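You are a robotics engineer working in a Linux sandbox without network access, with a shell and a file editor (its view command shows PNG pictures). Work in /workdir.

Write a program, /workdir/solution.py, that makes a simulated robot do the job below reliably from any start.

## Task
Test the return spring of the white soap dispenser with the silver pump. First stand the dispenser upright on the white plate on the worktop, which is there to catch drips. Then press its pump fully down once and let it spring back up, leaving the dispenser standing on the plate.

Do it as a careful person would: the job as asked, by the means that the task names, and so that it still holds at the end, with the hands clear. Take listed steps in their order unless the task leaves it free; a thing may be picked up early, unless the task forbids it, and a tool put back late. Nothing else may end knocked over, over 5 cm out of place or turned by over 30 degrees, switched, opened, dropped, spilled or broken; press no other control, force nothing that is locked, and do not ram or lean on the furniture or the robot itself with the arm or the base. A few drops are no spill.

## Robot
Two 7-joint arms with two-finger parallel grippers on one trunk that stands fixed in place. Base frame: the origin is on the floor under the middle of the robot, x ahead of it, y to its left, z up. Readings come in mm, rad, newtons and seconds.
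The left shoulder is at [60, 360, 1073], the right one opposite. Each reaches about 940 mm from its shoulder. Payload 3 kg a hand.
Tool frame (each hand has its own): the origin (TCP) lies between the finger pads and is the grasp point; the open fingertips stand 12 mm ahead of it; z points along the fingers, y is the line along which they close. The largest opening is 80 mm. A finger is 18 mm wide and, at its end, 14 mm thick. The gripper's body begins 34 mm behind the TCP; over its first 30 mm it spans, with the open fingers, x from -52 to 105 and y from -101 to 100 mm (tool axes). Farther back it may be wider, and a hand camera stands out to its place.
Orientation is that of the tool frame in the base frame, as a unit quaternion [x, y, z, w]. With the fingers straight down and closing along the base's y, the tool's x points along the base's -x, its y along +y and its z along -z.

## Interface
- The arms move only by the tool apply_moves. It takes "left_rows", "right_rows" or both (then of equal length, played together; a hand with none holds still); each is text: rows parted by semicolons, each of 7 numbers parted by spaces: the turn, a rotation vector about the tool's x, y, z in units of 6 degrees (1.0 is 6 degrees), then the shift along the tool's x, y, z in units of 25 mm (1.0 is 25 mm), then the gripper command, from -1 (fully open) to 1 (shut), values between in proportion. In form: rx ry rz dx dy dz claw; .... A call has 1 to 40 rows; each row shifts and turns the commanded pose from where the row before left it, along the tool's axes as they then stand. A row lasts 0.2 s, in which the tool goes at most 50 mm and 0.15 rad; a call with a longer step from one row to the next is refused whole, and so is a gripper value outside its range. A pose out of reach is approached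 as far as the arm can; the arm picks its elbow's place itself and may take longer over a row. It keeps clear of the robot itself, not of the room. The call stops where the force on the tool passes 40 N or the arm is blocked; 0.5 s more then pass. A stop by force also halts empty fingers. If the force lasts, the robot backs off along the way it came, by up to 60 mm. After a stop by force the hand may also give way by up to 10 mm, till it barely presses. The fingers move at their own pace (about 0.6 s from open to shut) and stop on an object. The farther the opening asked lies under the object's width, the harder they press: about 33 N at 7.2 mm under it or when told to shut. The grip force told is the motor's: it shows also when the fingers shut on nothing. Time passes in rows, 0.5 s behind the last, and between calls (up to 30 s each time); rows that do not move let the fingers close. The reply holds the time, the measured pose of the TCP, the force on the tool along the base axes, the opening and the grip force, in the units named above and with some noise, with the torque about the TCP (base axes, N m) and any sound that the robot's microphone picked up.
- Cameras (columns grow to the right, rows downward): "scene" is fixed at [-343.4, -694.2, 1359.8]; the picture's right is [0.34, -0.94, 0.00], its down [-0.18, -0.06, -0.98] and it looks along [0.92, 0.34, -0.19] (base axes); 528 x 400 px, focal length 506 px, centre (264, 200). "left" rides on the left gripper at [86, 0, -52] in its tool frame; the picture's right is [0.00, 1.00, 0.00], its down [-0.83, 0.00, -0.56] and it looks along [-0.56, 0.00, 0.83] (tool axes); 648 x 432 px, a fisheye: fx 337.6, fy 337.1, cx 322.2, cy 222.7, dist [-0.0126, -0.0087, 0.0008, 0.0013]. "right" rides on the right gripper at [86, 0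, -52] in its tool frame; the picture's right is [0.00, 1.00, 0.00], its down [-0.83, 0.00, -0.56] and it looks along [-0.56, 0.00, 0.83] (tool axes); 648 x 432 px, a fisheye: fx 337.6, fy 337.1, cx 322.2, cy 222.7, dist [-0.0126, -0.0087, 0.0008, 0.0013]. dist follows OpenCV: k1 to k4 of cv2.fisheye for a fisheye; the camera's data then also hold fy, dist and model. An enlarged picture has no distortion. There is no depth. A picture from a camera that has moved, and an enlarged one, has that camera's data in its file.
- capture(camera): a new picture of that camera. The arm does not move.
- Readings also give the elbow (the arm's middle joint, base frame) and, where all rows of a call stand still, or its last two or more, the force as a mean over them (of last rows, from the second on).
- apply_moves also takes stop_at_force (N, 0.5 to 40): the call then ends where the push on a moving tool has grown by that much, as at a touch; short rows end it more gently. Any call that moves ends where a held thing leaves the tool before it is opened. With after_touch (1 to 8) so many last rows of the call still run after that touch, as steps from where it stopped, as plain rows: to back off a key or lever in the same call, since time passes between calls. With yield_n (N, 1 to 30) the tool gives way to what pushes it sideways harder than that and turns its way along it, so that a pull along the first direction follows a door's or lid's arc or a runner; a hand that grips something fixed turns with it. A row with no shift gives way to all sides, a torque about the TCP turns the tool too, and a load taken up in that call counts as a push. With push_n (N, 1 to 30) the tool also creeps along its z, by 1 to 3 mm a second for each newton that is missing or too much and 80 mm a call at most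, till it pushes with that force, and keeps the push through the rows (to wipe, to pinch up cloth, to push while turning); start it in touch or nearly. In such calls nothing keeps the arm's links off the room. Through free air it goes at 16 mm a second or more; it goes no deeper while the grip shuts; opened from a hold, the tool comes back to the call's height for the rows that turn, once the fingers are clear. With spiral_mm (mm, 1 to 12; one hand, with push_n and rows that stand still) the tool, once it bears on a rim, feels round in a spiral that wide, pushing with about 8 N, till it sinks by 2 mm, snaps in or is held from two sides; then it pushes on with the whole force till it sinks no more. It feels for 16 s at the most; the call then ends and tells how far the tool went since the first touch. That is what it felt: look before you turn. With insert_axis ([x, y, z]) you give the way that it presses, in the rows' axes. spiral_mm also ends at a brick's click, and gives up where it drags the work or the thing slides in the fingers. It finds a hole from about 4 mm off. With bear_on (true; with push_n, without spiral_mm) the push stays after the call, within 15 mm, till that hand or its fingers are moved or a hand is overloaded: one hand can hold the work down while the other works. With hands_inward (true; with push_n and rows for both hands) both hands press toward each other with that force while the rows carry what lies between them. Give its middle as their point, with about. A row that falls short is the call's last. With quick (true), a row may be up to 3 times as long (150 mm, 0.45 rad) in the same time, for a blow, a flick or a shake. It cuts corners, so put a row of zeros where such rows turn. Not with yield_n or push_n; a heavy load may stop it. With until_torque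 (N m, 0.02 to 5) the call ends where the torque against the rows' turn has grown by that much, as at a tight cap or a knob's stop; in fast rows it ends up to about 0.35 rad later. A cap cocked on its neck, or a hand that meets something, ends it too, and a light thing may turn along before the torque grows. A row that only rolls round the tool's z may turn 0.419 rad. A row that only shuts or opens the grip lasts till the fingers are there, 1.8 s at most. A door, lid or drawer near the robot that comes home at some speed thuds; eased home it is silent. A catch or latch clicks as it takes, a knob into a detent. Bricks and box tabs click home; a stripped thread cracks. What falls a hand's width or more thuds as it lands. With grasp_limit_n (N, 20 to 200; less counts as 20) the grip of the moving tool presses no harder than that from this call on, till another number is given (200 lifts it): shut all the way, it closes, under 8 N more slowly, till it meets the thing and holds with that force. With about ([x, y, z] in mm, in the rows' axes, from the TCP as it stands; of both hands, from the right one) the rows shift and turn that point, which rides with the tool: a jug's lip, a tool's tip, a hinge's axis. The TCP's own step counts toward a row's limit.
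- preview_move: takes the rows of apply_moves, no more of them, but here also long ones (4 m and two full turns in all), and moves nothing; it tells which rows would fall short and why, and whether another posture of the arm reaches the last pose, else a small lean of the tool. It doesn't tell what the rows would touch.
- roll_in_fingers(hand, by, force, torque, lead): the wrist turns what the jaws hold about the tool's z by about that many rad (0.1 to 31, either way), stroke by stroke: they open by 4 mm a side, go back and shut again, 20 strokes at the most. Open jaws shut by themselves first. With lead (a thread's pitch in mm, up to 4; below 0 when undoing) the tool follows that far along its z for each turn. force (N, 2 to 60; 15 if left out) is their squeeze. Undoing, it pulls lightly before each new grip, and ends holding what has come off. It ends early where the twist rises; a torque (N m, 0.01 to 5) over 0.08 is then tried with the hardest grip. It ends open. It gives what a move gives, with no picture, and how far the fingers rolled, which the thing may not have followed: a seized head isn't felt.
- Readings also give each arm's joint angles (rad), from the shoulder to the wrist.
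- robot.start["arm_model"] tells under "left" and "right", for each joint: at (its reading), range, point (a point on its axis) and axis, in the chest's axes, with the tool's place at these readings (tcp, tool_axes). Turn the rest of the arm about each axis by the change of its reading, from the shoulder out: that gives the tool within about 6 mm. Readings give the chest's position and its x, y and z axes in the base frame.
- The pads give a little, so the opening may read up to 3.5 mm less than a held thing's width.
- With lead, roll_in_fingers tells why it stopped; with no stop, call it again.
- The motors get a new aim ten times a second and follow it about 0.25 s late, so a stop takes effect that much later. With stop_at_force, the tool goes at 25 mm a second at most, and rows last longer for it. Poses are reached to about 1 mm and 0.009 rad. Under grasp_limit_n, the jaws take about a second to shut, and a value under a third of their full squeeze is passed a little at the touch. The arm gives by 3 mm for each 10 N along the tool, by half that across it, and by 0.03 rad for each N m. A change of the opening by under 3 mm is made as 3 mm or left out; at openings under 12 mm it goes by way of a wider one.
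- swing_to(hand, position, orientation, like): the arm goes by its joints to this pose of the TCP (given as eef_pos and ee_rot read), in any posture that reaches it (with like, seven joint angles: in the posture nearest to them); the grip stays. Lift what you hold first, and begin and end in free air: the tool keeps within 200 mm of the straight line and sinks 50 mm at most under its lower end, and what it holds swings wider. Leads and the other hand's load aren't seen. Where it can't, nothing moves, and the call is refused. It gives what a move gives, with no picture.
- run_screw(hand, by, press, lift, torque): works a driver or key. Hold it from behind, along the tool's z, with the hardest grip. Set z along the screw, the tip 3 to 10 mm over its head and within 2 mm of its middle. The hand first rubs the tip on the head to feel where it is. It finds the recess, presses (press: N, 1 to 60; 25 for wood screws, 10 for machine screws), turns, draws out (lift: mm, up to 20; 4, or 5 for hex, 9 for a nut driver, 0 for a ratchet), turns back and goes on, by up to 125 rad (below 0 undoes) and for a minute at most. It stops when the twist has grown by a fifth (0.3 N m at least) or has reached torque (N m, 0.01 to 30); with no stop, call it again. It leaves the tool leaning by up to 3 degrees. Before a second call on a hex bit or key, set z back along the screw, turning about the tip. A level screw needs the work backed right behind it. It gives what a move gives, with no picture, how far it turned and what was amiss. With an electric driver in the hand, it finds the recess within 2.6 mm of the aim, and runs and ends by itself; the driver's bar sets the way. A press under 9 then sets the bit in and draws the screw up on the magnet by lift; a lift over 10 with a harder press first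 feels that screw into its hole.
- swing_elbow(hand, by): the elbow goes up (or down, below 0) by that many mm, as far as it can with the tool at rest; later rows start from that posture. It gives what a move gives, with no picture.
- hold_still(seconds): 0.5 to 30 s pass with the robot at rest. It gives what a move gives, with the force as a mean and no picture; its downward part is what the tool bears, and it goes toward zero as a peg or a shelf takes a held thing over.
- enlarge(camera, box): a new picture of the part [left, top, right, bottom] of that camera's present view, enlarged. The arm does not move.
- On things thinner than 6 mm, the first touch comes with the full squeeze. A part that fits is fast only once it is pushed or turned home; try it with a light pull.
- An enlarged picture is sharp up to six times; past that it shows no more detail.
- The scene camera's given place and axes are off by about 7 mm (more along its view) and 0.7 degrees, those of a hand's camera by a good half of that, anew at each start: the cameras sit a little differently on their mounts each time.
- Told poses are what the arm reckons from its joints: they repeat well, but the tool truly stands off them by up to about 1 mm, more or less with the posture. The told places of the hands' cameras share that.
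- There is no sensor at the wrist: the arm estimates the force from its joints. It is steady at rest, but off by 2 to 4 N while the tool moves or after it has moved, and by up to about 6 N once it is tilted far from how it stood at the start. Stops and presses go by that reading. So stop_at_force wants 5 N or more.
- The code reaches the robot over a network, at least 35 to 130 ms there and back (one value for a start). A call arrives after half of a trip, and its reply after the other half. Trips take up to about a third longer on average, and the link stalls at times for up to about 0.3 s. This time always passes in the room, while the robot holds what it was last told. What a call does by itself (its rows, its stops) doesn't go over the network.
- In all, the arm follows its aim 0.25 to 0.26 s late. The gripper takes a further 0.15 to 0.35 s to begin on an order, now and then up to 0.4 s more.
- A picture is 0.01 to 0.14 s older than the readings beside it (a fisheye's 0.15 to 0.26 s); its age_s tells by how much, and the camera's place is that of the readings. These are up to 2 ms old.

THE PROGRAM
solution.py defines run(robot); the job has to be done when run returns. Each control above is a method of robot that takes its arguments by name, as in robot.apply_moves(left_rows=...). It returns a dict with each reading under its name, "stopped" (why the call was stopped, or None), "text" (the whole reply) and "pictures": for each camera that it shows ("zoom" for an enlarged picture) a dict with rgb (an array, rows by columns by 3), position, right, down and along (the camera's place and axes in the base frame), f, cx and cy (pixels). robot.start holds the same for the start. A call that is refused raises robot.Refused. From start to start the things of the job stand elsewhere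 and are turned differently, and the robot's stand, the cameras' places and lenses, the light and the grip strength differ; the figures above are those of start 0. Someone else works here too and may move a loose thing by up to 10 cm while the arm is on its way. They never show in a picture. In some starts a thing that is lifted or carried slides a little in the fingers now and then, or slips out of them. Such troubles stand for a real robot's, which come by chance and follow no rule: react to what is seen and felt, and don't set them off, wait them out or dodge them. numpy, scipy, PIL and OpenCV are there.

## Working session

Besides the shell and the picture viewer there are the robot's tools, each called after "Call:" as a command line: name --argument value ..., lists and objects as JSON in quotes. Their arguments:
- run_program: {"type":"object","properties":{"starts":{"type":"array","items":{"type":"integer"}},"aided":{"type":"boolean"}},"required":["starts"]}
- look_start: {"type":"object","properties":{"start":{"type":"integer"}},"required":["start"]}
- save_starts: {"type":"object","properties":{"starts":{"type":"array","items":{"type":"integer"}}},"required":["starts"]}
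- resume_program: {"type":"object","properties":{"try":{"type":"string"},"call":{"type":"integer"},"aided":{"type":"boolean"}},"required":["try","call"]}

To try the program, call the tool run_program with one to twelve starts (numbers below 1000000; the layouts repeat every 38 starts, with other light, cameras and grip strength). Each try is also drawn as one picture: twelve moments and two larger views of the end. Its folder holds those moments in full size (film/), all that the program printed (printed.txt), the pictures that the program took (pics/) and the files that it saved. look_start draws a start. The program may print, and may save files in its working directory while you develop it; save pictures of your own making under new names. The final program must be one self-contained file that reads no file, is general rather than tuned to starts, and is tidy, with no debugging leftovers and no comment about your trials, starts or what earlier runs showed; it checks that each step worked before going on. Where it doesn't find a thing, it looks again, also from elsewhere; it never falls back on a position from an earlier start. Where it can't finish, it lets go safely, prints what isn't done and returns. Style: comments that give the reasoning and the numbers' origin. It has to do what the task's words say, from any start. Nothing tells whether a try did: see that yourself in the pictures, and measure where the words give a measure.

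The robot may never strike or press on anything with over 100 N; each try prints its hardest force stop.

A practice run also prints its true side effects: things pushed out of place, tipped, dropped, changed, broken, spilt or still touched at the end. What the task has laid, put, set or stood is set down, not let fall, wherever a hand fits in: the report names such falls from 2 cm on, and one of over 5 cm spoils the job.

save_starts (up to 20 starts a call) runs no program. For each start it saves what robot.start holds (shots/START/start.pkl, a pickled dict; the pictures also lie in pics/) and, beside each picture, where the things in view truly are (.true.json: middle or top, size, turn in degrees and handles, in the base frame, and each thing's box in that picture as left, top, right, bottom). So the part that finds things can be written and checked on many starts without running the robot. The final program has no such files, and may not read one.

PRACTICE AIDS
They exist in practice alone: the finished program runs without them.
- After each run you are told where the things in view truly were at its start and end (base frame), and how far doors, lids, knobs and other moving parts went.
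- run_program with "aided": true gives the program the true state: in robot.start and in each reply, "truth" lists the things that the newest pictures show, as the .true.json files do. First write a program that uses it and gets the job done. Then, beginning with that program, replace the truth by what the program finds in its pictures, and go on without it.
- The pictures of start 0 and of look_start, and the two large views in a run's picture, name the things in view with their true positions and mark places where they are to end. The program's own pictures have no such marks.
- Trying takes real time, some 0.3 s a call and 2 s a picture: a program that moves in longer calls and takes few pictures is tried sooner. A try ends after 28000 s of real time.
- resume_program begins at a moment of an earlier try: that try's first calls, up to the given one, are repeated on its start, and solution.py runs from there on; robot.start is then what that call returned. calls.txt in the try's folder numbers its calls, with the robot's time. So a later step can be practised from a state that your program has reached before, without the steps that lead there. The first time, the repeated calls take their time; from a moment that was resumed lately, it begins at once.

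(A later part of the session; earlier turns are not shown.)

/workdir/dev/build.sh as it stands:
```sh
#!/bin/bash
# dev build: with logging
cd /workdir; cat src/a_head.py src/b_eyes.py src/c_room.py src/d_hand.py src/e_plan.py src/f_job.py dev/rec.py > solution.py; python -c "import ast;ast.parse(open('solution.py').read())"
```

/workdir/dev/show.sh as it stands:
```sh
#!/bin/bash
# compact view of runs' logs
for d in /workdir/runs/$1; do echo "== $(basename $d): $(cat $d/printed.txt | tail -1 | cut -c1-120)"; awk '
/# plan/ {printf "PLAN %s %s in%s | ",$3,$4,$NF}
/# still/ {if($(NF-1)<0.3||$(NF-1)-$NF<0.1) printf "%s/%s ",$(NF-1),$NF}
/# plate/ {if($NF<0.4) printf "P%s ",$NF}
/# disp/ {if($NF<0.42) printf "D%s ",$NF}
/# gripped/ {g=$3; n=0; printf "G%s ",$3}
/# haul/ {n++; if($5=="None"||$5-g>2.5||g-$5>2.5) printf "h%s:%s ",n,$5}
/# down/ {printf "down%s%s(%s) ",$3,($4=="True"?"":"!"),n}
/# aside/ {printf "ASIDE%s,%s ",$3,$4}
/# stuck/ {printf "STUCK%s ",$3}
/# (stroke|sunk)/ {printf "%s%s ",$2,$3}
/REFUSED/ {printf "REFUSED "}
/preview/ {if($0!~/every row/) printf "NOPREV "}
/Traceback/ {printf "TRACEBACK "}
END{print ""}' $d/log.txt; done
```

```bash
        seeds = [(ahead - 0.8 * lean, 0.5, lean, 1.6, 0, 1.2, twist) for lean in (0, 0.5, -0.5, 1, -1)]
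        angles, reached = self.settle(seeds, np.tile(pose, (len(seeds), 1)), 30)
        return angles[reached]

    def clearance(self, angles, kitchen):
        """For each posture: the arm's gap to the furniture, and the hand's lowest point."""
        tcp, axes, points, _ = self.links(angles)
        balls, radii = tcp[:, None] + self.HAND_BALLS[:, :3] @ axes.transpose(0, 2, 1), self.HAND_BALLS[:, 3]
        forearm = np.linspace(points[:, 3], points[:, 5], 5, axis=1)
        gap = np.minimum((kitchen.distance(balls) - radii).min(1),
                         kitchen.distance(forearm).min(1) - self.FOREARM_RADIUS)
        return gap, (balls[..., 2] - radii).min(1)

    def strain(self, angles, kitchen):
        """How badly each posture suits the arm: 0 is easy, about 1 is at some limit, infinite is barred.

        The model is good to about 6 mm and the arm picks its elbow's place itself, hence the margins.
        """
        gap, _ = self.clearance(angles, kitchen)
        elbow = self.links(angles)[2][:, 3]
        to_stops = np.minimum(angles - self.low, self.high - angles)
        # Each is 0 at a limit, and 1 where that no longer matters.
        room = np.array([to_stops.min(1) / 0.3,                               # a joint's stop
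                         np.abs(angles[:, 5]) / 0.3,                          # a straight wrist, which is singular
                         (angles[:, 3] - 0.47) / 0.4,                         # a stretched elbow, likewise
                         (np.linalg.norm(elbow[:, :2], axis=1) - 180) / 100,  # the elbow at the trunk
                         (elbow[:, 2] - 1100) / 150,                          # or down among the things
                         (gap - 8) / 20])                                     # the furniture
        barred = (gap < 8) | (to_stops[:, :6].min(1) < 0.1)
        return np.where(barred, np.inf, np.sum(np.clip(1 - room, 0, None) ** 2, 0))

    def easiest(self, pose, kitchen):
        """The posture that suits a pose best; None if none reaches it."""
        postures = self.postures(pose)
        strains = self.strain(postures, kitchen) if len(postures) else [np.inf]
        return postures[np.argmin(strains)] if np.isfinite(min(strains)) else None

    def swings_clear(self, starts, ends, kitchen):
        """Which swings keep 25 mm off the furniture and above the dispenser, or as far as where they are."""
        angles = np.linspace(starts, ends, 25)
        gap, lowest = (x.reshape(25, -1) for x in self.clearance(angles.reshape(-1, 7), kitchen))
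        return ((gap.min(0) > np.minimum(gap[[0, -1]].min(0) - 2, 25))
                & (lowest.min(0) > np.minimum(lowest[0] - 2, SAFE_HEIGHT)))

    def stopovers(self, start, goal, kitchen):
        """The first postures of the ways to a goal in one to three clear swings, the shortest first."""
        scatter = self.random.normal(0, 0.45, (900, 7))  # at the shoulder, 0.45 rad is some 250 mm of detour
        stops = (np.linspace(start, goal, len(scatter)) + scatter).clip(self.low, self.high)
        gap, lowest = self.clearance(stops, kitchen)
        stops = np.vstack([goal, stops[(gap > 30) & (lowest > SAFE_HEIGHT) & (self.strain(stops, kitchen) < 1)]])
        firsts = stops[self.swings_clear(start, stops, kitchen)]
        lasts = stops[self.swings_clear(stops, goal, kitchen)]
        if not len(firsts) or not len(lasts):
            return []
        between = np.linalg.norm(firsts[:, None] - lasts, axis=2)
        lasts, between = lasts[between.argmin(1)], between.min(1)
        length = np.linalg.norm(firsts - start, axis=1) + between + np.linalg.norm(goal - lasts, axis=1)
        order = np.argsort(length + 2 * (between > 0))  # a third swing counts like 2 rad more
        return firsts[order[self.swings_clear(firsts, lasts, kitchen)[order]]]

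    def rehearse(self, angles, paths, kitchen):
        """Each path's cost from its joint angles on (the worst strain plus the mean), and the last angles."""
        paths = [sample(path, 30, 0.1) for path in paths]
        lengths = np.array([len(path) for path in paths])
        angles = np.array(angles)
        worst, total = np.zeros(len(paths)), np.zeros(len(paths))
        for index in range(lengths.max()):
            live = np.flatnonzero(np.isfinite(worst) & (index < lengths))
            if not len(live):
                break
            angles[live], reached = self.settle(angles[live], np.array([paths[k][index] for k in live]), 8)
            strain = np.where(reached, self.strain(angles[live], kitchen), np.inf)
            worst[live] = np.maximum(worst[live], strain)
            total[live] += strain
        return worst + total / lengths, angles
E
cat > src/d_hand.py <<'E'


# ---------------------------------------------------------------- moving

class Hand:
    """One arm with its gripper and camera. `readings` is shared by both and always the newest."""

    def __init__(self, robot, readings, side):
        self.robot, self.readings, self.side = robot, readings, side
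        self.arm = Arm(side, robot.start)
        self.shift = mount_shift(robot.start["pictures"][side])
        self.claw, self.grip = OPEN, BY_BODY

    def call(self, control, **arguments):
        reply = getattr(self.robot, control)(**arguments)
        self.readings.update(reply)
        return reply

    def read(self, name):
        return np.array(self.readings[f"{self.side}_{name}"], float)

    @property
    def pose(self):
        position = self.read("eef_pos")
        heading, roll, pitch = Rotation.from_quat(self.read("ee_rot")).as_euler("ZXY")
        return np.array([*position, in_wrist_range(self.side, position, heading), wrap(pitch - np.pi / 2), roll])

    @property
    def touched(self):
        """Whether the last call was stopped by a force."""
        return "force" in (self.readings["stopped"] or "")

    @property
    def holds(self):
        """Whether the fingers have stopped on the grip's width; the pads give by up to 3.5 mm."""
        return self.claw == SHUT and -5 < self.read("finger_gap") - self.grip.width < 3

    @property
    def held(self):
        """Where the dispenser is, if it sits in the fingers as it was gripped."""
        return self.grip.held(self.pose)

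    def is_at(self, pose):
        """Whether the hand has got to a pose, but for what the arm gives under some 20 N or 2 N m."""
        off = self.pose - pose
        return np.linalg.norm(off[:3]) < 8 and np.abs(wrap(off[3:])).max() < 0.06

    def look(self):
        return View(self.call("capture", camera=self.side)["pictures"][self.side], self.shift)

    def zoom(self, view, foot):
        """An enlarged picture of the part of the present view that holds a dispenser standing there."""
        point = foot + 90 * UP  # all of it lies within 130 mm of this point, with room for a poor guess
        half = np.minimum(view.focal * 130 / np.linalg.norm(point - view.position), view.size.min() / 2)
        middle = view.project(point).clip(half, view.size - half)
        box = [int(x) for x in (*(middle - half), *(middle + half))]
        enlarged = View(self.call("enlarge", camera=self.side, box=box)["pictures"]["zoom"])
        enlarged.position = view.position  # with the mount's error taken out
        return enlarged

    def rows(self, poses):
        """The rows that lead from each pose to the next, in their units of 6 degrees and 25 mm."""
        axes = tool_axes(poses)
        back = axes[:-1].transpose(0, 2, 1)
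        turns = Rotation.from_matrix(back @ axes[1:]).as_rotvec() / np.radians(6)
        shifts = np.einsum("nij,nj->ni", back, np.diff(poses[:, :3], axis=0)) / 25
        return {f"{self.side}_rows": ";".join(" ".join(f"{x:.4f}" for x in (*turn, *shift, self.claw))
                                              for turn, shift in zip(turns, shifts))}

    def play(self, poses, still=2, **options):
        """Run through the poses; why the call was stopped, or None. The still rows keep pictures from lagging."""
        rows = self.rows(np.array([*poses] + [poses[-1]] * still))
        return self.call("apply_moves", **rows, **options)["stopped"]

    def go(self, *path, step=30.0, turn=0.1, **options):
        """Go straight from pose to pose, by `step` and `turn` a row; whether the hand got to the last one."""
        poses = sample([self.pose, *path], step, turn)
        for first in range(0, len(poses) - 1, 38):  # a call takes 40 rows, the two still ones included
            part = poses[first:first + 39]
            if self.play(part, **options) or not self.is_at(part[-1]):
                return False
        return True

    def set_claw(self, claw):
        """Six rows and the half second behind them cover the gripper's delay and its 0.6 s of travel."""
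        self.claw = claw
        self.play([self.pose], still=6)

    def can_follow(self, path):
        """Whether the robot itself expects to get through these poses from where it is."""
        poses = sample([self.pose, *path])
        poses = poses[np.linspace(0, len(poses) - 1, min(len(poses), 41)).round().astype(int)]  # 40 rows
        try:
            return "fall short" not in self.robot.preview_move(**self.rows(poses))["text"]
        except self.robot.Refused:
            return False

    def swing(self, position, axes, posture):
        try:
            return not self.call("swing_to", hand=self.side, position=position.tolist(), like=posture.tolist(),
                                 orientation=Rotation.from_matrix(axes).as_quat().tolist())["stopped"]
        except self.robot.Refused:
            return False

    def fly(self, kitchen, pose, posture):
        """Swing the empty hand to a pose above the things, by stopovers where the straight swing isn't clear."""
        for _ in range(5):  # three swings, and two spare for those that the robot refuses
            for stop in self.arm.stopovers(self.read("joint angles"), posture, kitchen)[:6]:
                if np.array_equal(stop, posture):
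                    if self.swing(pose[:3], tool_axes(pose), posture):
                        return self.is_at(pose)
                elif self.swing(*(x[0] for x in self.arm.links(stop[None])[:2]), stop):
                    break
        return False

    def park(self, kitchen):
        """Draw the empty hand back in front of its shoulder."""
        pose = park_pose(self.side)
        if not self.is_at(pose):
            posture = self.arm.easiest(pose, kitchen)
            if posture is None or not self.fly(kitchen, pose, posture):
                self.go(pose, stop_at_force=15)
E
cat > src/e_plan.py <<'E'


# ---------------------------------------------------------------- planning

# The dispenser may end turned any way, so the hand's last heading is tried over the wrist's whole range.
END_INWARDS = np.radians([-65, -40, -15, 20, 45, 70, 100])
# Flat places (kitchen) to set it down for another grip or the other arm: behind the hob's keys, and beside it.
RELAY_SPOTS = [(135, v, HOB_TOP) for v in (-220, -100, 20, 140)] + [(60, v, WORKTOP) for v in (-370, -500)]
# In units of strain: a second grip is worth it if one carry would run at a limit. A relay from which
# no single carry leads on is the last resort.
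RELAY_COST, DEAD_END_COST = 1.5, 10.0


@dataclass
class Carry:
    """One hand taking the dispenser to a foot point."""
    side: str
    grip: Grip
    posture: np.ndarray  # joint angles at the stand-off
    way: np.ndarray      # grip poses, from where it stands to over the end
    end: np.ndarray
    inward: float        # the hand's heading there, against the arm's bearing
    cost: float

    @property
    def way_out(self):
        return way_in(self.side, self.grip, self.end, self.way[-1, 3])[::-1]

    # Names by which a part that failed isn't tried again; coarse, so that measuring anew doesn't change them.
    @property
    def approach(self):
        return self.side, self.grip, round(self.way[0, 3]), *np.round(self.way[0, :2] / 50)

    @property
    def course(self):
        return self.side, self.grip, round(self.way[0, 3]), *np.round(self.end / 100), self.inward


def way_between(side, grip, kitchen, plate, start, heading, end, end_inward):
    """Grip poses, LEG apart at most, that float the dispenser from one foot point to over another."""
    feet = sample(np.pad(kitchen.route(start, end), ((0, 0), (0, 4))), LEG)[:, :3]
    near_plate = np.linalg.norm((feet - plate)[:, :2], axis=1) < PLATE_RADIUS + FOOT_RADIUS + LEG
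    feet[:, 2] = np.where(near_plate, PLATE_RIM, HOB_TOP) + FLOAT
    inwards = np.linspace(INWARD[side] * (heading - bearing(side, start)), end_inward, len(feet))
    return np.array([grip.pose(start, heading)]
                    + [grip.pose(foot, inward_heading(side, foot, inward)) for foot, inward in zip(feet, inwards)])


def carries(arms, grip, kitchen, plate, start, spout, ends, spent):
    """All single carries to these ends that an arm can do and that aren't spent, the easiest first."""
    found = []
    for arm in arms:
        options = []
        for face in grip.faces:
            heading = in_wrist_range(arm.side, start, spout + face * np.pi / 2)
            path = way_in(arm.side, grip, start, heading)
            postures = arm.postures(path[0])
            if not len(postures):
                continue
            costs, gripping = arm.rehearse(postures, [path] * len(postures), kitchen)
            for k, end, inward in product(np.argsort(costs)[:2], ends, END_INWARDS):
                if np.isfinite(costs[k]) and np.linalg.norm(end - SHOULDER[arm.side]) < REACH:
                    way = way_between(arm.side, grip, kitchen, plate, start, heading, end, inward)
                    options.append((Carry(arm.side, grip, postures[k], way, end, inward, costs[k]), gripping[k]))
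        if options:
            paths = [[*carry.way, *carry.way_out] for carry, _ in options]
            costs, _ = arm.rehearse([angles for _, angles in options], paths, kitchen)
            for (carry, _), cost in zip(options, costs):
                turn = abs(carry.way[-1, 3] - carry.way[0, 3])
                carry.cost = max(carry.cost, cost) + 0.1 * turn  # among equals, the least turning
                if np.isfinite(carry.cost) and spent.isdisjoint((carry.approach, carry.course)):
                    found.append(carry)
    return sorted(found, key=lambda carry: carry.cost)


def plans(arms, grip, kitchen, plate, start, spout, spent):
    """The first carries of the ways to the plate, straight or by a relay spot, the easiest first."""
    spots = [spot for spot in kitchen.to_base(RELAY_SPOTS) if np.linalg.norm(spot - start) > LEG]
    if grip is BY_BODY:
        found = carries(arms, grip, kitchen, plate, start, spout, [plate], spent)
    else:  # a lesser grip is trusted only over the bare worktop
        found, spots = [], [spot for spot in spots if spot[2] == WORKTOP]
    best = found[0].cost if found else np.inf
    if best < RELAY_COST:
        return found
    onward = {}  # the cost of the rest, by spot and by the spout's heading there, to 0.3 rad
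    for relay in carries(arms, grip, kitchen, plate, start, spout, spots, spent):
        relay.cost += RELAY_COST
        turned = wrap(spout + relay.way[-1, 3] - relay.way[0, 3])
        state = (*relay.end, round(turned / 0.3))
        if state not in onward and relay.cost < best:
            rest = carries(arms, BY_BODY, kitchen, plate, relay.end, turned, [plate], spent)
            onward[state] = rest[0].cost if rest else DEAD_END_COST
        relay.cost += onward.get(state, DEAD_END_COST)
        best = min(best, relay.cost)
        found.append(relay)
    return sorted(found, key=lambda carry: carry.cost)


def presses(arm, kitchen, foot):
    """(Inward, tilt, posture) for pressing the pump, the easiest and steepest first.

    Even the steepest leans a little, so that it is the fingertips' edge that bears, at a known point.
    """
    options = []
    for inward, tilt in product(np.radians([-60, -35, -15, 20, 50, 80]), np.radians([82, 72, 60, 48])):
        way = way_to_pump(foot, inward_heading(arm.side, foot, inward), tilt)
        posture = arm.easiest(way[0], kitchen)
        if posture is not None:
            cost = arm.rehearse([posture], [[*way, raised(way[-1], -STROKE - 5)]], kitchen)[0][0]
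            if np.isfinite(cost):
                options.append((cost - tilt, inward, tilt, posture))
    return [option[1:] for option in sorted(options, key=lambda option: option[0])]
E
cat > src/f_job.py <<'E'


# ---------------------------------------------------------------- the job

# Where to look (kitchen v): the whole worktop, in steps that the pictures overlap; and from which sides.
SWEEP = (490, 250, 0, -250, -690, -470)
SURVEY_INWARDS = np.radians([20, -25, 65, -65])
# Forces that end a move. The reading is off by up to 4 N in motion, so a touch can't be felt under 6 N.
BRUSH, BEARING, BUMP = 6, 7, 8


class Job:
    """The rounds of the job, and what is known of the things so far."""

    def __init__(self, robot):
        self.robot = robot
        readings = dict(robot.start)
        self.hands = {side: Hand(robot, readings, side) for side in SHOULDER}
        self.kitchen = None
        self.plate = None      # the middle of the plate's well
        self.dispenser = None  # the middle of its foot, its heading, pitch and roll
        self.on_plate = self.pressed = False
        self.spent = set()     # approaches, courses and presses that are not to be tried again

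    def do(self):
        self.find_kitchen()
        for _ in range(ROUNDS):
            self.on_plate = False
            self.find_plate()
            self.find_dispenser()
            self.on_plate = np.linalg.norm((self.dispenser[:3] - self.plate)[:2]) < CENTRED
            if not self.on_plate:
                self.carry()
            elif not self.pressed:
                self.press()
            else:
                return
        raise Trouble(f"{ROUNDS} rounds were not enough")

    # ------------------------------------------------------------ finding

    def find_kitchen(self):
        """Find the hob in the first pictures, or else from close to the robot, looking several ways."""
        hands = self.hands.values()
        self.kitchen = fit_kitchen([View(self.robot.start["pictures"][hand.side], hand.shift) for hand in hands])
        for inward in (0.2, 0.7, -0.3):
            if self.kitchen is None:
                for hand in hands:
                    hand.go(park_pose(hand.side) + (0, 0, 0, INWARD[hand.side] * inward, 0, 0), stop_at_force=15)
                self.kitchen = fit_kitchen([hand.look() for hand in hands])
        if self.kitchen is None:
            raise Trouble("the worktop with the hob isn't seen")

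    def nearest_hand(self, point):
        return min(self.hands.values(), key=lambda hand: np.linalg.norm(point - SHOULDER[hand.side]))

    def bring_out(self, hand, pose, posture):
        """Only one arm is over the worktop at a time, so that neither hinders the other."""
        for other in self.hands.values():
            if other is not hand:
                other.park(self.kitchen)
        if hand.fly(self.kitchen, pose, posture):
            return True
        hand.park(self.kitchen)
        return hand.fly(self.kitchen, pose, posture)

    def views(self, last, sweep=()):
        """Pictures from above, till the caller has enough: of where a thing was last seen, then all along."""
        aims = [] if last is None else [(last[:3], inward) for inward in SURVEY_INWARDS]
        aims += [(self.kitchen.to_base((80, v, WORKTOP)), inward) for inward in SURVEY_INWARDS for v in sweep]
        for point, inward in aims:
            hand = self.nearest_hand(point)
            for back in (130, 230):  # the first puts the point mid-picture, the second shuns the cupboards
                pose = survey_pose(hand.side, point, inward, back)
                posture = hand.arm.easiest(pose, self.kitchen)
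                if posture is not None and self.bring_out(hand, pose, posture):
                    yield hand, point, hand.look()
                    break

    def find_plate(self):
        for _, point, view in self.views(self.plate, SWEEP):
            middle, score = fit_plate(view, point, 190)  # the worktop's depth, and well past the next aim's half
            note("plate", middle, score)
            if score > PLATE_SEEN:
                self.plate = middle
                return
        raise Trouble("the plate isn't seen")

    def find_dispenser(self):
        """Try the upright outline at each white spot, then enlarged; the square body needs a quarter turn."""
        for hand, _, view in self.views(self.dispenser, SWEEP[::-1]):
            last = [] if self.dispenser is None else [self.dispenser[:3]]  # on the plate, white shows on white
            for spot in chain(last, white_spots(view, self.kitchen)):
                guess = np.array([*spot[:2], self.kitchen.level(spot, self.plate), 0, 0, 0])
                guess, score = fit_standing(view, guess, 16, np.pi / 4)
                note("disp", guess, score)
                if score > WORTH_A_ZOOM:
                    guess, score = fit_standing(hand.zoom(view, guess[:3]), guess, 10, np.pi / 4)
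                    note("disp", guess, score)
                    if score > DISPENSER_SEEN:
                        self.dispenser = guess
                        return
        raise Trouble("the dispenser isn't seen standing")

    def find_spout(self):
        """Turn the dispenser's heading to its spout's; False if it has been moved meanwhile."""
        scores = np.zeros(4)
        for hand, foot, view in self.views(self.dispenser):
            view = hand.zoom(view, foot)
            guess = still_there(view, self.dispenser, 0.15)
            if guess is None:
                return False
            self.dispenser = guess
            scores += spout_scores(view, guess)
            note("spout", scores)
            if scores.max() > max(0.1, 2 * np.sort(scores)[-2]):  # over the grain, and twice the next best
                break
        self.dispenser[3] += np.argmax(scores) * np.pi / 2
        return True

    def track(self, view, fits, turn):
        """Whether the dispenser is still there. One fit may catch on an edge behind it, so three vote."""
        fit = still_there(view, self.dispenser, turn)
        if fit is not None:
            fits.append(fit)
            self.dispenser = np.median(fits[-3:], axis=0)
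        return fit is not None

    # ------------------------------------------------------------ carrying

    def carry(self):
        """One try at taking the dispenser to the plate, or to where an arm can take it on from."""
        if not self.find_spout():
            return
        foot, spout = self.dispenser[:3], self.dispenser[3]
        arms = [hand.arm for hand in self.hands.values()]
        for carry in chain.from_iterable(plans(arms, grip, self.kitchen, self.plate, foot, spout, self.spent)[:12]
                                         for grip in (BY_BODY, BY_EDGE, BY_SPOUT)):
            hand = self.hands[carry.side]
            hand.grip = carry.grip
            path = way_in(hand.side, hand.grip, foot, carry.way[0, 3])
            note("plan", carry.side + str(carry.grip.back), carry.cost, carry.end, np.degrees(carry.inward))
            if self.bring_out(hand, path[0], carry.posture) and hand.can_follow([*path, *carry.way, *carry.way_out]):
                break
        else:
            raise Trouble("no arm can take the dispenser where it stands")
        if not self.close_in(hand, carry.way[0, 3]):
            self.spent.add(carry.approach)
            return
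        hand.set_claw(SHUT)
        if hand.holds:
            self.haul(hand, carry)
        self.let_go(hand)

    def close_in(self, hand, heading):
        """Bring the open fingers round the dispenser, or else back out; whether they are there.

        It would slide or tip before a push is felt, and the fingers pass it by only 4 mm, so the hand looks
        every 40 to 60 mm, and lines up anew before it goes on. The last look is 5 mm short of the body.
        """
        self.dispenser[3] = heading
        fits, trail = [], []
        stages = (0, 1 / 3, 2 / 3, 1, 1.43, 2)  # 0, 1 and 2 are the three poses of the way in
        for stretch in zip(stages, stages[1:]):
            view = hand.look()
            note("close", stretch[1])
            if not self.track(view, fits, 0 if fits else 0.08):  # from nearer, one face hides how it is turned
                break
            trail.append(hand.pose)
            way = way_in(hand.side, hand.grip, self.dispenser[:3], self.dispenser[3])
            poses = np.transpose([np.interp(stretch, (0, 1, 2), line) for line in np.transpose(way)])
            if not hand.go(*poses, step=5, turn=0.05, stop_at_force=BUMP):
                break
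        else:
            return True
        hand.go(*trail[::-1], step=15)
        return False

    def haul(self, hand, carry):
        """Float the held dispenser to the carry's end and set it down; after a mishap, on a flat place."""
        way = way_between(hand.side, hand.grip, self.kitchen, self.plate, self.dispenser[:3], self.dispenser[3],
                          carry.end, carry.inward)[1:]
        gripped = 0.0 if hand.grip is BY_SPOUT else foot_drop(hand.look(), hand.held)
        note("gripped", gripped)
        if gripped is None:  # without its foot in sight, a slip would go unseen
            self.spent.add(carry.approach)
            return
        slide = 0.0
        for index, pose in enumerate(way):
            arrived, slide = self.leg(hand, pose, gripped, slide)
            back, onward = way[:index][::-1], way[index:]
            if not hand.holds:
                return
            if slide > MOST_SLIDE:
                nearest = min(back, onward, key=lambda poses: self.legs_to_flat(hand, poses))
                return self.put_aside(hand, [] if self.over_flat(hand, hand.pose) else nearest, slide)
            if not arrived:
                self.spent.add(carry.course)
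                return self.put_aside(hand, back, slide)
        if carry.end is not self.plate:
            self.spent.add(carry.course)  # so that relays can't go in a circle
        # A dispenser that bears over 5 mm early without having slid has met the rim of a plate that was moved.
        if (carry.end is self.plate and plate_moved(hand.look(), self.plate)
                or self.set_down(hand, slide) > 5 and self.slide(hand, gripped) < slide + 3):
            self.put_aside(hand, way[::-1], slide, PLATE_RADIUS + FOOT_RADIUS + MOVED_BY)

    def leg(self, hand, pose, gripped, slide):
        """Carry to the next pose; whether the hand got there, and how far the body has slid by now."""
        for _ in range(4):  # so light a stop may also come from the reading's error
            arrived = hand.go(raised(pose, slide), step=5, turn=0.03, stop_at_force=BRUSH)
            slide = self.slide(hand, gripped)
            if arrived or slide > MOST_SLIDE or not hand.holds:
                break
        return arrived, slide

    def slide(self, hand, gripped):
        """How far the body has slid down in the fingers; with its foot out of sight, all the way."""
        if hand.grip is BY_SPOUT:  # the 6 mm spout can't slide far without dropping out, which the gap tells
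            return 0.0
        guess = hand.held
        drop = foot_drop(hand.look(), guess, gripped)
        note("haul", 0, not hand.touched, drop, gripped)
        if drop is None:
            return max(guess[2] - self.kitchen.level(guess[:3], self.plate), FLOAT)
        return max(drop - gripped, 0.0)

    def over_flat(self, hand, pose, off_plate=0.0):
        """Whether the whole foot would stand level under this pose, `off_plate` from the plate's middle."""
        foot = hand.grip.held(pose)[:3]
        return (self.kitchen.level(foot, self.plate, FOOT_RADIUS) is not None
                and np.linalg.norm(foot - self.plate) >= off_plate)

    def legs_to_flat(self, hand, poses):
        return next((index for index, pose in enumerate(poses) if self.over_flat(hand, pose)), np.inf)

    def put_aside(self, hand, poses, slide, off_plate=0.0):
        """Follow these poses to the first flat place, and set the dispenser down there."""
        note("aside", len(poses), slide)
        for pose in poses:
            pose = raised(pose, max(slide - MOST_SLIDE, 0))
            for goal in (raised(hand.pose, max(pose[2] - hand.pose[2], 0)), pose):  # up first, so as not to drag it
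                hand.go(goal, step=8, turn=0.05)
                if not hand.holds:
                    return
            if self.over_flat(hand, pose, off_plate) and np.isfinite(self.set_down(hand, slide)):
                return
        self.set_down(hand, slide)

    def set_down(self, hand, slide=0.0):
        """Lower the dispenser till it bears; how much too high that was (infinite if it didn't bear)."""
        foot = hand.held[:3]
        expected = hand.pose[2] + self.kitchen.level(foot, self.plate) + slide - foot[2]
        lowest = raised(hand.pose, WORKTOP - 6 - foot[2])  # under the lowest level by more than the arm gives
        for _ in range(3):  # a stop that comes over 4 mm early may be the reading's error
            hand.go(lowest, step=3, stop_at_force=BEARING)
            if hand.pose[2] < expected + 4:
                break
        note("down", hand.pose[2] - expected, hand.touched)
        return hand.pose[2] - expected if hand.touched else np.inf

    def let_go(self, hand):
        """Open, and leave the way that the fingers come in."""
        hand.set_claw(OPEN)
        self.dispenser = hand.held
        stand_off, clear, _ = way_in(hand.side, hand.grip, self.dispenser[:3], self.dispenser[3])
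        hand.go(clear, step=10)
        hand.go(stand_off, step=20)

    # ------------------------------------------------------------ pressing

    def press(self):
        """One try at pressing the pump's head straight down with the shut fingertips, and letting it up again."""
        foot = self.dispenser[:3]
        hand = self.nearest_hand(foot)
        for inward, tilt, posture in presses(hand.arm, self.kitchen, foot):
            heading = inward_heading(hand.side, foot, inward)
            way = way_to_pump(foot, heading, tilt)
            note("pressplan", way[-1])
            if ((inward, tilt) not in self.spent and self.bring_out(hand, way[0], posture)
                    and hand.can_follow([*way, raised(way[-1], -STROKE - 5)])):
                break
        else:
            raise Trouble("no arm reaches the pump")
        self.spent.add((inward, tilt))
        lookout, before, fits = hand.pose, hand.look(), [self.dispenser]
        for stage in (1, 2):
            view = before if stage == 1 else hand.look()
            note("prepress")
            there = self.track(view, fits, 0.08)
            way = way_to_pump(self.dispenser[:3], heading, tilt)
            if not (there and hand.go(way[stage], step=5, stop_at_force=BUMP)):
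                hand.go(lookout, step=15)
                return
        hand.set_claw(SHUT)
        depth = self.stroke(hand, way[-1])
        note("stroke", depth)
        hand.go(raised(way[-1], 20), step=3)  # slowly, so that the spring doesn't make the dispenser hop
        hand.go(lookout, step=15)
        hand.set_claw(OPEN)
        if depth is None:
            return
        if depth < STROKE - 3:
            raise Trouble(f"the pump went down by only {depth:.0f} of its {STROKE:.0f} mm")
        sunk = head_sunk(before, hand.look(), self.dispenser[:3])
        note("sunk", sunk)
        if sunk > STROKE / 2:
            raise Trouble("the pump has not sprung back up")
        self.pressed = True

    def stroke(self, hand, touch):
        """Push till the pump bottoms; how deep that was, or None if nothing was met.

        The spring's force isn't known, so the bottom is told by the travel: the arm gives 3 mm for 10 N, so
        two more steps of 2 mm that gain under 0.6 mm have added over 10 N in vain. At 40 N the robot stops.
        """
        depths = [-np.inf] * 2
        while depths[-1] < STROKE + 6 and len(depths) < 40:
            stopped = hand.play([touch, raised(touch, -2)])
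            depths.append(touch[2] - hand.pose[2])
            if stopped or (depths[-1] > STROKE - 4 and depths[-1] - depths[-3] < 0.6):
                return max(depths)
        return None

    def withdraw(self):
        """Leave nothing in the fingers and both hands well clear."""
        for hand in self.hands.values():
            if hand.holds:
                self.set_down(hand)
                self.let_go(hand)
            if self.kitchen is not None:
                hand.park(self.kitchen)


def run(robot):
    job = Job(robot)
    try:
        job.do()
        print("Done: the dispenser stands on the plate; its pump was pressed fully once and sprang back.")
    except (Trouble, robot.Refused) as why:
        steps = {"standing the dispenser on the plate": job.on_plate, "testing the pump's spring": job.pressed}
        print(f"Not done: {' and '.join(step for step, done in steps.items() if not done) or 'the last check'}: {why}.")
    job.withdraw()
E
cat > dev/final.sh <<'E'
#!/bin/bash
# final build: no logging
cd /workdir; cat src/a_head.py src/b_eyes.py src/c_room.py src/d_hand.py src/e_plan.py src/f_job.py | grep -v '^ *note(' > solution.py; python -c "import ast;ast.parse(open('solution.py').read())"
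E
chmod +x dev/final.sh; sed -i 's/find_kitchen/fit_kitchen/g' dev/data.py dev/t_*.py; dev/final.sh; awk 'length>120{print FILENAME": "FNR": "length}' solution.py; python -m pyflakes solution.py 2>&1 | head; wc solution.py; dev/build.sh; grep -n "stuck\|stopped" runs/020_start124/log.txt | head -3; cat dev/cov.py
```

```text
python3.13: No module named pyflakes
 1228  8220 63689 solution.py
43:26 apply 48.6 l [891.7, 147.6, 1010.2] F [-0.4, 2.7, -1.9] gap 72.0 | D [904.0, 158.0, 974.0] 40.0 0 P [170.0, 729.0] pump -0.0 stopped in row 5 (left hand): the force on the tool changed by as much as was asked; the commanded pose now lies on the row's line, as far along as the tool got 
47:28 apply 50.1 l [891.6, 147.4, 1010.3] F [0.6, 1.7, -1.8] gap 72.0 | D [904.0, 158.0, 974.0] 40.0 0 P [170.0, 729.0] pump -0.0 stopped in row 3 (left hand): the force on the tool changed by as much as was asked; the commanded pose now lies on the row's line, as far along as the tool got 
128:78 apply 146.6 l [894.7, 98.9, 996.4] F [-0.4, 3.0, -5.1] gap 72.0 | D [904.0, 89.0, 975.0] 41.0 0 P [170.0, 729.0] pump -0.0 stopped in row 3 (left hand): the force on the tool changed by as much as was asked; the commanded pose now lies on the row's line, as far along as the tool got 
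exec(open('/workdir/dev/data.py').read()); exec(open('/workdir/src/e_plan.py').read())
from geo import load
L=pickle.load(open('/workdir/dev/lay.pkl','rb')); st,_=load(0); ARM={s:Arm(s,st) for s in SHOULDER}
def desc(c): 
    f=lambda p:int(np.degrees(INWARD[c.side]*(p[3]-bearing(c.side,p))))
    return f'{c.side[0]}{c.grip.back} {f(c.way[0])}>{f(c.way[-1])} {"direct" if c.end[2]==917 else "relay"} {c.cost:.1f}'
def allplans(K,P,d,h):
    for g in (BY_BODY,BY_EDGE,BY_SPOUT):
        p=plans(list(ARM.values()),g,K,np.r_[P,917],d,h)
        if p: break
    return p
if __name__=='__main__':
    for n,o,a,D,P in L:
        K=Kitchen(o,a); t=time.time(); p=allplans(K,P,D[:3],D[3]); print(n,desc(p[0]) if p else None,len(p),'%.0fs'%(time.time()-t),end='; ',flush=True)
```

```bash
cd /workdir && sed -i 's|np.round(self.way\[0, :2\] / 50)|np.round(self.way[0, :2] / 35)|' src/e_plan.py && sed -i 's/np.r_\[P,917\],d,h)/np.r_[P,917],d,h,set())/' dev/cov.py && dev/build.sh && cd dev && time OMP_NUM_THREADS=1 python cov.py
```

```text
shot0 r17 -68>-15 direct 1.1 5 0s; shot1 r17 13>45 direct 1.0 9 0s; shot2 l17 -7>-67 direct 3.1 93 5s; shot3 r17 37>20 relay 3.5 97 5s; shot4 r17 16>20 direct 0.5 4 0s; shot5 l17 -39>-66 relay 4.3 109 7s; shot6 r17 41>20 direct 0.4 8 0s; shot7 r17 56>20 direct 0.7 5 0s; shot8 r17 53>20 direct 0.4 12 0s; shot9 l17 -11>-66 relay 4.5 74 6s; shot10 l17 -53>-67 direct 2.2 80 4s; shot11 r17 47>20 relay 5.1 114 7s; shot12 l17 -8>-66 relay 3.2 39 4s; shot13 r17 76>20 relay 3.7 51 3s; shot14 r17 -50>-40 direct 0.8 6 0s; shot15 r17 81>20 direct 0.3 6 0s; shot16 r17 25>20 direct 0.5 10 0s; shot17 r17 39>20 direct 0.4 6 0s; shot18 r17 101>-15 direct 2.5 73 7s; shot19 r17 98>45 direct 0.4 11 0s; shot20 l17 0>20 relay 5.1 47 5s; shot21 r17 101>20 direct 0.4 10 0s; shot22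 r17 18>20 relay 3.4 65 4s; shot23 r17 57>20 direct 0.4 6 0s; shot24 r17 90>20 direct 0.3 12 0s; shot25 r17 -61>-40 relay 4.2 19 1s; shot26 r17 102>45 direct 0.4 10 0s; shot27 r17 71>20 direct 0.4 6 0s; 
real	1m1.235s
user	0m59.233s
sys	0m0.275s
```

Call:
run_program --starts '[136,127,132,114,115,116]' --aided true

```text
start 136: the program ran to its end; ended at 226 s after 154 calls; force stops 0; side effects: none; picture: runs/021_start136/film.png
truly, at the start (base frame, mm): soap dispenser middle [725.0, -491.0, 974.0], turned 7.0 degrees; side plate middle [669.0, 447.0, 919.0], turned -164.0 degrees; soap pump middle [726.0, -503.0, 1067.0], slid to -0.0 (shut 0.0, open 13.0); hob power key middle [560.0, -328.0, 916.0], slid to -0.0 (shut 0.0, open 2.0); hob plus key middle [560.0, -268.0, 916.0], slid to -0.0 (shut 0.0, open 2.0); hob minus key middle [560.0, -228.0, 916.0], slid to -0.0 (shut 0.0, open 2.0); back right ring key middle [560.0, -148.0, 916.0], slid to -0.0 (shut 0.0, open 2.0)
truly, at the end (base frame, mm): soap dispenser middle [673.0, 443.0, 981.0], turned 72.0 degrees; side plate middle [669.0, 447.0, 919.0], turned -164.0 degrees; soap pump middle [684.0, 440.0, 1074.0], slid to -0.0 (shut 0.0, open 13.0); hob power key middle [560.0, -328.0, 916.0], slid to -0.0 (shut 0.0, open 2.0); hob plus key middle [560.0, -268.0, 916.0], slid to -0.0 (shut 0.0, open 2.0)
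truly, parts that move: soap pump slides from 0 (shut) to 13 (open) mm: -0 at the start, -0 to 13 on the way, -0 at the end; hob power key slides from 0 (shut) to 2 (open) mm: -0 at the start, -0 to -0 on the way, -0 at the end; hob plus key slides from 0 (shut) to 2 (open) mm: -0 at the start, -0 to -0 on the way, -0 at the end; hob minus key slides from 0 (shut) to 2 (open) mm: -0 at the start, -0 to -0 on the way, -0 at the end; back right ring key slides from 0 (shut) to 2 (open) mm: -0 at the start, -0 to -0 on the way, -0 at the end; kettle lid turns from 0 (shut) to 80 (open) degrees: -0 at the start, -0 to -0 on the way, -0 at the end; microwave time dial turns from 0 (shut) to 240 (open) degrees: 0 at the start, 0 to 0 on the way, 0 at the end; cutlery drawer slides from 0 (shut) to 404 (open) mm: 0 at the start, 0 to 0 on the way, 0 at the end
Done: the dispenser stands on the plate; its pump was pressed fully once and sprang back.

start 127: the program ran to its end; ended at 287 s after 192 calls; force stops 0; side effects: none; picture: runs/021_start127/film.png
truly, at the start (base frame, mm): soap dispenser middle [612.0, -488.0, 974.0], turned -118.0 degrees; side plate middle [634.0, 456.0, 919.0], turned 87.0 degrees; soap pump middle [601.0, -483.0, 1067.0], slid to -0.0 (shut 0.0, open 13.0); front left ring key middle [560.0, 2.0, 916.0], slid to -0.0 (shut 0.0, open 2.0); front right ring key middle [560.0, -48.0, 916.0], slid to -0.0 (shut 0.0, open 2.0); back left ring key middle [560.0, -98.0, 916.0], slid to -0.0 (shut 0.0, open 2.0); spice cupboard door middle [713.0, -580.0, 1703.0], turned to 0.0 degrees (shut 0.0, open 88.0); back right ring key middle [560.0, -148.0, 916.0], slid to -0.0 (shut 0.0, open 2.0)
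truly, at the end (base frame, mm): soap dispenser middle [637.0, 455.0, 981.0], turned -106.0 degrees; side plate middle [634.0, 456.0, 919.0], turned 87.0 degrees; soap pump middle [626.0, 458.0, 1074.0], slid to -0.0 (shut 0.0, open 13.0); hob power key middle [560.0, -328.0, 916.0], slid to -0.0 (shut 0.0, open 2.0); hob plus key middle [560.0, -268.0, 916.0], slid to -0.0 (shut 0.0, open 2.0)
truly, parts that move: soap pump slides from 0 (shut) to 13 (open) mm: -0 at the start, -0 to 13 on the way, -0 at the end; front left ring key slides from 0 (shut) to 2 (open) mm: -0 at the start, -0 to -0 on the way, -0 at the end; front right ring key slides from 0 (shut) to 2 (open) mm: -0 at the start, -0 to -0 on the way, -0 at the end; back left ring key slides from 0 (shut) to 2 (open) mm: -0 at the start, -0 to -0 on the way, -0 at the end; spice cupboard door turns from 0 (shut) to 88 (open) degrees: 0 at the start, 0 to 0 on the way, 0 at the end; back right ring key slides from 0 (shut) to 2 (open) mm: -0 at the start, -0 to -0 on the way, -0 at the end; hob power key slides from 0 (shut) to 2 (open) mm: -0 at the start, -0 to -0 on the way, -0 at the end; hob plus key slides from 0 (shut) to 2 (open) mm: -0 at the start, -0 to -0 on the way, -0 at the end
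Done: the dispenser stands on the plate; its pump was pressed fully once and sprang back.

start 132: the program ran to its end; ended at 526 s after 298 calls; force stops 0; side effects: none; picture: runs/021_start132/film.png
truly, at the start (base frame, mm): soap dispenser middle [617.0, -761.0, 974.0], turned -116.0 degrees; side plate middle [726.0, 325.0, 919.0], turned 147.0 degrees; soap pump middle [606.0, -756.0, 1067.0], slid to -0.0 (shut 0.0, open 13.0); front left ring key middle [660.0, -48.0, 916.0], slid to -0.0 (shut 0.0, open 2.0); front right ring key middle [660.0, -98.0, 916.0], slid to -0.0 (shut 0.0, open 2.0); back left ring key middle [660.0, -148.0, 916.0], slid to -0.0 (shut 0.0, open 2.0); back right ring key middle [660.0, -198.0, 916.0], slid to -0.0 (shut 0.0, open 2.0)
truly, at the end (base frame, mm): soap dispenser middle [722.0, 325.0, 981.0], turned 38.0 degrees; side plate middle [726.0, 325.0, 919.0], turned 147.0 degrees; soap pump middle [729.0, 315.0, 1074.0], slid to -0.0 (shut 0.0, open 13.0)
truly, parts that move: soap pump slides from 0 (shut) to 13 (open) mm: -0 at the start, -0 to 13 on the way, -0 at the end; front left ring key slides from 0 (shut) to 2 (open) mm: -0 at the start, -0 to -0 on the way, -0 at the end; front right ring key slides from 0 (shut) to 2 (open) mm: -0 at the start, -0 to -0 on the way, -0 at the end; back left ring key slides from 0 (shut) to 2 (open) mm: -0 at the start, -0 to -0 on the way, -0 at the end; back right ring key slides from 0 (shut) to 2 (open) mm: -0 at the start, -0 to -0 on the way, -0 at the end; kettle lid turns from 0 (shut) to 80 (open) degrees: -0 at the start, -0 to -0 on the way, -0 at the end; microwave time dial turns from 0 (shut) to 240 (open) degrees: 0 at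 the start, 0 to 0 on the way, 0 at the end; hob power key slides from 0 (shut) to 2 (open) mm: -0 at the start, -0 to -0 on the way, -0 at the end
Done: the dispenser stands on the plate; its pump was pressed fully once and sprang back.

start 114: the program ran to its end; ended at 195 s after 130 calls; force stops 0; side effects: none; picture: runs/021_start114/film.png
truly, at the start (base frame, mm): soap dispenser middle [699.0, -719.0, 974.0], turned -97.0 degrees; side plate middle [703.0, 301.0, 919.0], turned 10.0 degrees; soap pump middle [687.0, -718.0, 1067.0], slid to -0.0 (shut 0.0, open 13.0); front right ring key middle [660.0, -98.0, 916.0], slid to -0.0 (shut 0.0, open 2.0); front left ring key middle [660.0, -48.0, 916.0], slid to -0.0 (shut 0.0, open 2.0); back left ring key middle [660.0, -148.0, 916.0], slid to -0.0 (shut 0.0, open 2.0)
truly, at the end (base frame, mm): soap dispenser middle [699.0, 302.0, 981.0], turned 31.0 degrees; side plate middle [703.0, 301.0, 919.0], turned 10.0 degrees; soap pump middle [705.0, 291.0, 1074.0], slid to -0.0 (shut 0.0, open 13.0)
truly, parts that move: soap pump slides from 0 (shut) to 13 (open) mm: -0 at the start, -0 to 13 on the way, -0 at the end; front right ring key slides from 0 (shut) to 2 (open) mm: -0 at the start, -0 to -0 on the way, -0 at the end; front left ring key slides from 0 (shut) to 2 (open) mm: -0 at the start, -0 to -0 on the way, -0 at the end; back left ring key slides from 0 (shut) to 2 (open) mm: -0 at the start, -0 to -0 on the way, -0 at the end; kettle lid turns from 0 (shut) to 80 (open) degrees: -0 at the start, -0 to -0 on the way, -0 at the end; microwave time dial turns from 0 (shut) to 240 (open) degrees: 0 at the start, 0 to 0 on the way, 0 at the end; hob power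 key slides from 0 (shut) to 2 (open) mm: -0 at the start, -0 to -0 on the way, -0 at the end; hob plus key slides from 0 (shut) to 2 (open) mm: -0 at the start, -0 to -0 on the way, -0 at the end
Done: the dispenser stands on the plate; its pump was pressed fully once and sprang back.

start 115: the program ran to its end; ended at 190 s after 132 calls; force stops 0; side effects: none; picture: runs/021_start115/film.png
truly, at the start (base frame, mm): soap dispenser middle [665.0, -604.0, 974.0], turned -9.0 degrees; side plate middle [537.0, 362.0, 919.0], turned 171.0 degrees; soap pump middle [663.0, -616.0, 1067.0], slid to -0.0 (shut 0.0, open 13.0); hob power key middle [560.0, -328.0, 916.0], slid to -0.0 (shut 0.0, open 2.0)
truly, at the end (base frame, mm): soap dispenser middle [533.0, 366.0, 981.0], turned 102.0 degrees; side plate middle [537.0, 362.0, 919.0], turned 172.0 degrees; soap pump middle [545.0, 368.0, 1074.0], slid to -0.0 (shut 0.0, open 13.0); hob power key middle [560.0, -328.0, 916.0], slid to -0.0 (shut 0.0, open 2.0); hob plus key middle [560.0, -268.0, 916.0], slid to -0.0 (shut 0.0, open 2.0)
truly, parts that move: soap pump slides from 0 (shut) to 13 (open) mm: -0 at the start, -0 to 13 on the way, -0 at the end; hob power key slides from 0 (shut) to 2 (open) mm: -0 at the start, -0 to -0 on the way, -0 at the end; hob plus key slides from 0 (shut) to 2 (open) mm: -0 at the start, -0 to -0 on the way, -0 at the end; kettle lid turns from 0 (shut) to 80 (open) degrees: -0 at the start, -0 to -0 on the way, -0 at the end; microwave time dial turns from 0 (shut) to 240 (open) degrees: 0 at the start, 0 to 0 on the way, 0 at the end; hob minus key slides from 0 (shut) to 2 (open) mm: -0 at the start, -0 to -0 on the way, -0 at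 the end; cutlery drawer slides from 0 (shut) to 404 (open) mm: 0 at the start, 0 to 0 on the way, 0 at the end; oven temperature dial turns from 0 (shut) to 250 (open) degrees: 0 at the start, 0 to 0 on the way, 0 at the end
Done: the dispenser stands on the plate; its pump was pressed fully once and sprang back.

start 116: the program ran to its end; ended at 191 s after 126 calls; force stops 0; side effects: none; picture: runs/021_start116/film.png
truly, at the start (base frame, mm): soap dispenser middle [767.0, 47.0, 974.0], turned 73.0 degrees; side plate middle [206.0, 774.0, 919.0], turned 45.0 degrees; soap pump middle [779.0, 44.0, 1067.0], slid to -0.0 (shut 0.0, open 13.0)
truly, at the end (base frame, mm): soap dispenser middle [207.0, 780.0, 981.0], turned -125.0 degrees; side plate middle [202.0, 774.0, 919.0], turned 47.0 degrees; soap pump middle [197.0, 787.0, 1074.0], slid to -0.0 (shut 0.0, open 13.0); front left ring key middle [465.0, 468.0, 916.0], slid to -0.0 (shut 0.0, open 2.0); front right ring key middle [501.0, 433.0, 916.0], slid to -0.0 (shut 0.0, open 2.0); back left ring key middle [536.0, 397.0, 916.0], slid to -0.0 (shut 0.0, open 2.0); back right ring key middle [571.0, 362.0, 916.0], slid to -0.0 (shut 0.0, open 2.0)
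truly, parts that move: soap pump slides from 0 (shut) to 13 (open) mm: -0 at the start, -0 to 13 on the way, -0 at the end; kettle lid turns from 0 (shut) to 80 (open) degrees: -0 at the start, -0 to -0 on the way, -0 at the end; front left ring key slides from 0 (shut) to 2 (open) mm: -0 at the start, -0 to -0 on the way, -0 at the end; front right ring key slides from 0 (shut) to 2 (open) mm: -0 at the start, -0 to -0 on the way, -0 at the end; back left ring key slides from 0 (shut) to 2 (open) mm: -0 at the start, -0 to -0 on the way, -0 at the end; back right ring key slides from 0 (shut) to 2 (open) mm: -0 at the start, -0 to -0 on the way, -0 at the end; hob minus key slides from 0 (shut) to 2 (open) mm: -0 at the start, -0 to -0 on the way, -0 at the end; hob plus key slides from 0 (shut) to 2 (open) mm: -0 at the start, -0 to -0 on the way, -0 at the end
Done: the dispenser stands on the plate; its pump was pressed fully once and sprang back.
```

```bash
cd /workdir && dev/show.sh '021*'; grep -A1 -h "prepress\|pressplan" runs/021*/log.txt | grep "still\|pressplan" | awk '{printf "%s %s %s | ", $2,$(NF-1),$NF} NR%3==0{print ""}'; grep -v "^  #" runs/021_start116/log.txt | awk '{p=$0; sub(/.* P /,"",p); sub(/ pump.*/,"",p); if(p!=q && $2!="preview") print; if($2!="preview") q=p}' | cut -c1-220
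```

```text
== 021_start114: Done: the dispenser stands on the plate; its pump was pressed fully once and sprang back.
PLAN right17 1.15 in-15.00 | G1.25 down-0.08(28) stroke13.34 sunk-0.00 
== 021_start115: Done: the dispenser stands on the plate; its pump was pressed fully once and sprang back.
PLAN right17 0.98 in45.00 | G0.50 down-0.27(29) D0.41 stroke13.74 sunk-1.00 D0.40 
== 021_start116: Done: the dispenser stands on the plate; its pump was pressed fully once and sprang back.
PLAN left17 2.97 in-65.00 | 0.29/0.27 G2.50 down0.82(27) stroke13.54 sunk1.00 
== 021_start127: Done: the dispenser stands on the plate; its pump was pressed fully once and sprang back.
PLAN right17 3.67 in20.00 | G1.00 h3:None ASIDE1,20.04 down-0.07(3) PLAN right17 3.67 in20.00 | G1.00 down-0.51(16) PLAN left17 1.83 in-65.00 | G0.00 down-1.69(14) stroke12.89 sunk1.00 
== 021_start132: Done: the dispenser stands on the plate; its pump was pressed fully once and sprang back.
PLAN right17 1.98 in-15.00 | 0.12/0.33 D0.16 PLAN right17 2.37 in-15.00 | PLAN right17 2.92 in-15.00 | PLAN right17 3.05 in20.00 | 0.37/0.34 G1.50 h6:None ASIDE0,20.35 down0.00(6) PLAN right17 2.58 in-15.00 | PLAN right17 3.23 in-40.00 | 0.36/0.28 G2.25 down1.01(16) PLAN left17 1.33 in-40.00 | G0.00 h4:14.50 ASIDE0,14.50 down0.58(4) PLAN left17 1.19 in-40.00 | G0.50 h3:15.50 PLAN left17 1.27 in-40.00 | G0.25 down-0.99(11) stroke13.44 sunk1.00 
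== 021_start136: Done: the dispenser stands on the plate; its pump was pressed fully once and sprang back.
PLAN right17 3.43 in20.00 | G0.25 down-0.45(14) PLAN left17 1.48 in-65.00 | G0.75 down-0.58(14) stroke13.69 sunk1.00 
pressplan 82.0, 0.0] | still 0.52 0.22 | still 0.53 0.21 | 
pressplan 82.0, 0.0] | still 0.50 0.13 | still 0.52 0.15 | 
pressplan 82.0, 0.0] | still 0.47 0.15 | still 0.54 0.16 | 
pressplan 72.0, 0.0] | still 0.59 0.19 | still 0.58 0.21 | 
pressplan 82.0, 0.0] | still 0.50 0.14 | still 0.55 0.15 | 
pressplan 60.0, 0.0] | still 0.56 0.15 | still 0.55 0.14 | 
1 swing 4.1 r [325.9, -407.2, 1270.0] F [-0.3, 0.8, -0.9] gap 79.9 | D [767.0, 47.0, 974.0] 73.0 0 P [206.0, 774.0] pump -0.0  
88 swing 133.6 l [-66.3, 584.9, 1155.7] F [-1.8, 0.5, 0.8] gap 79.9 | D [207.0, 780.0, 981.0] -125.0 0 P [202.0, 774.0] pump -0.0  
```

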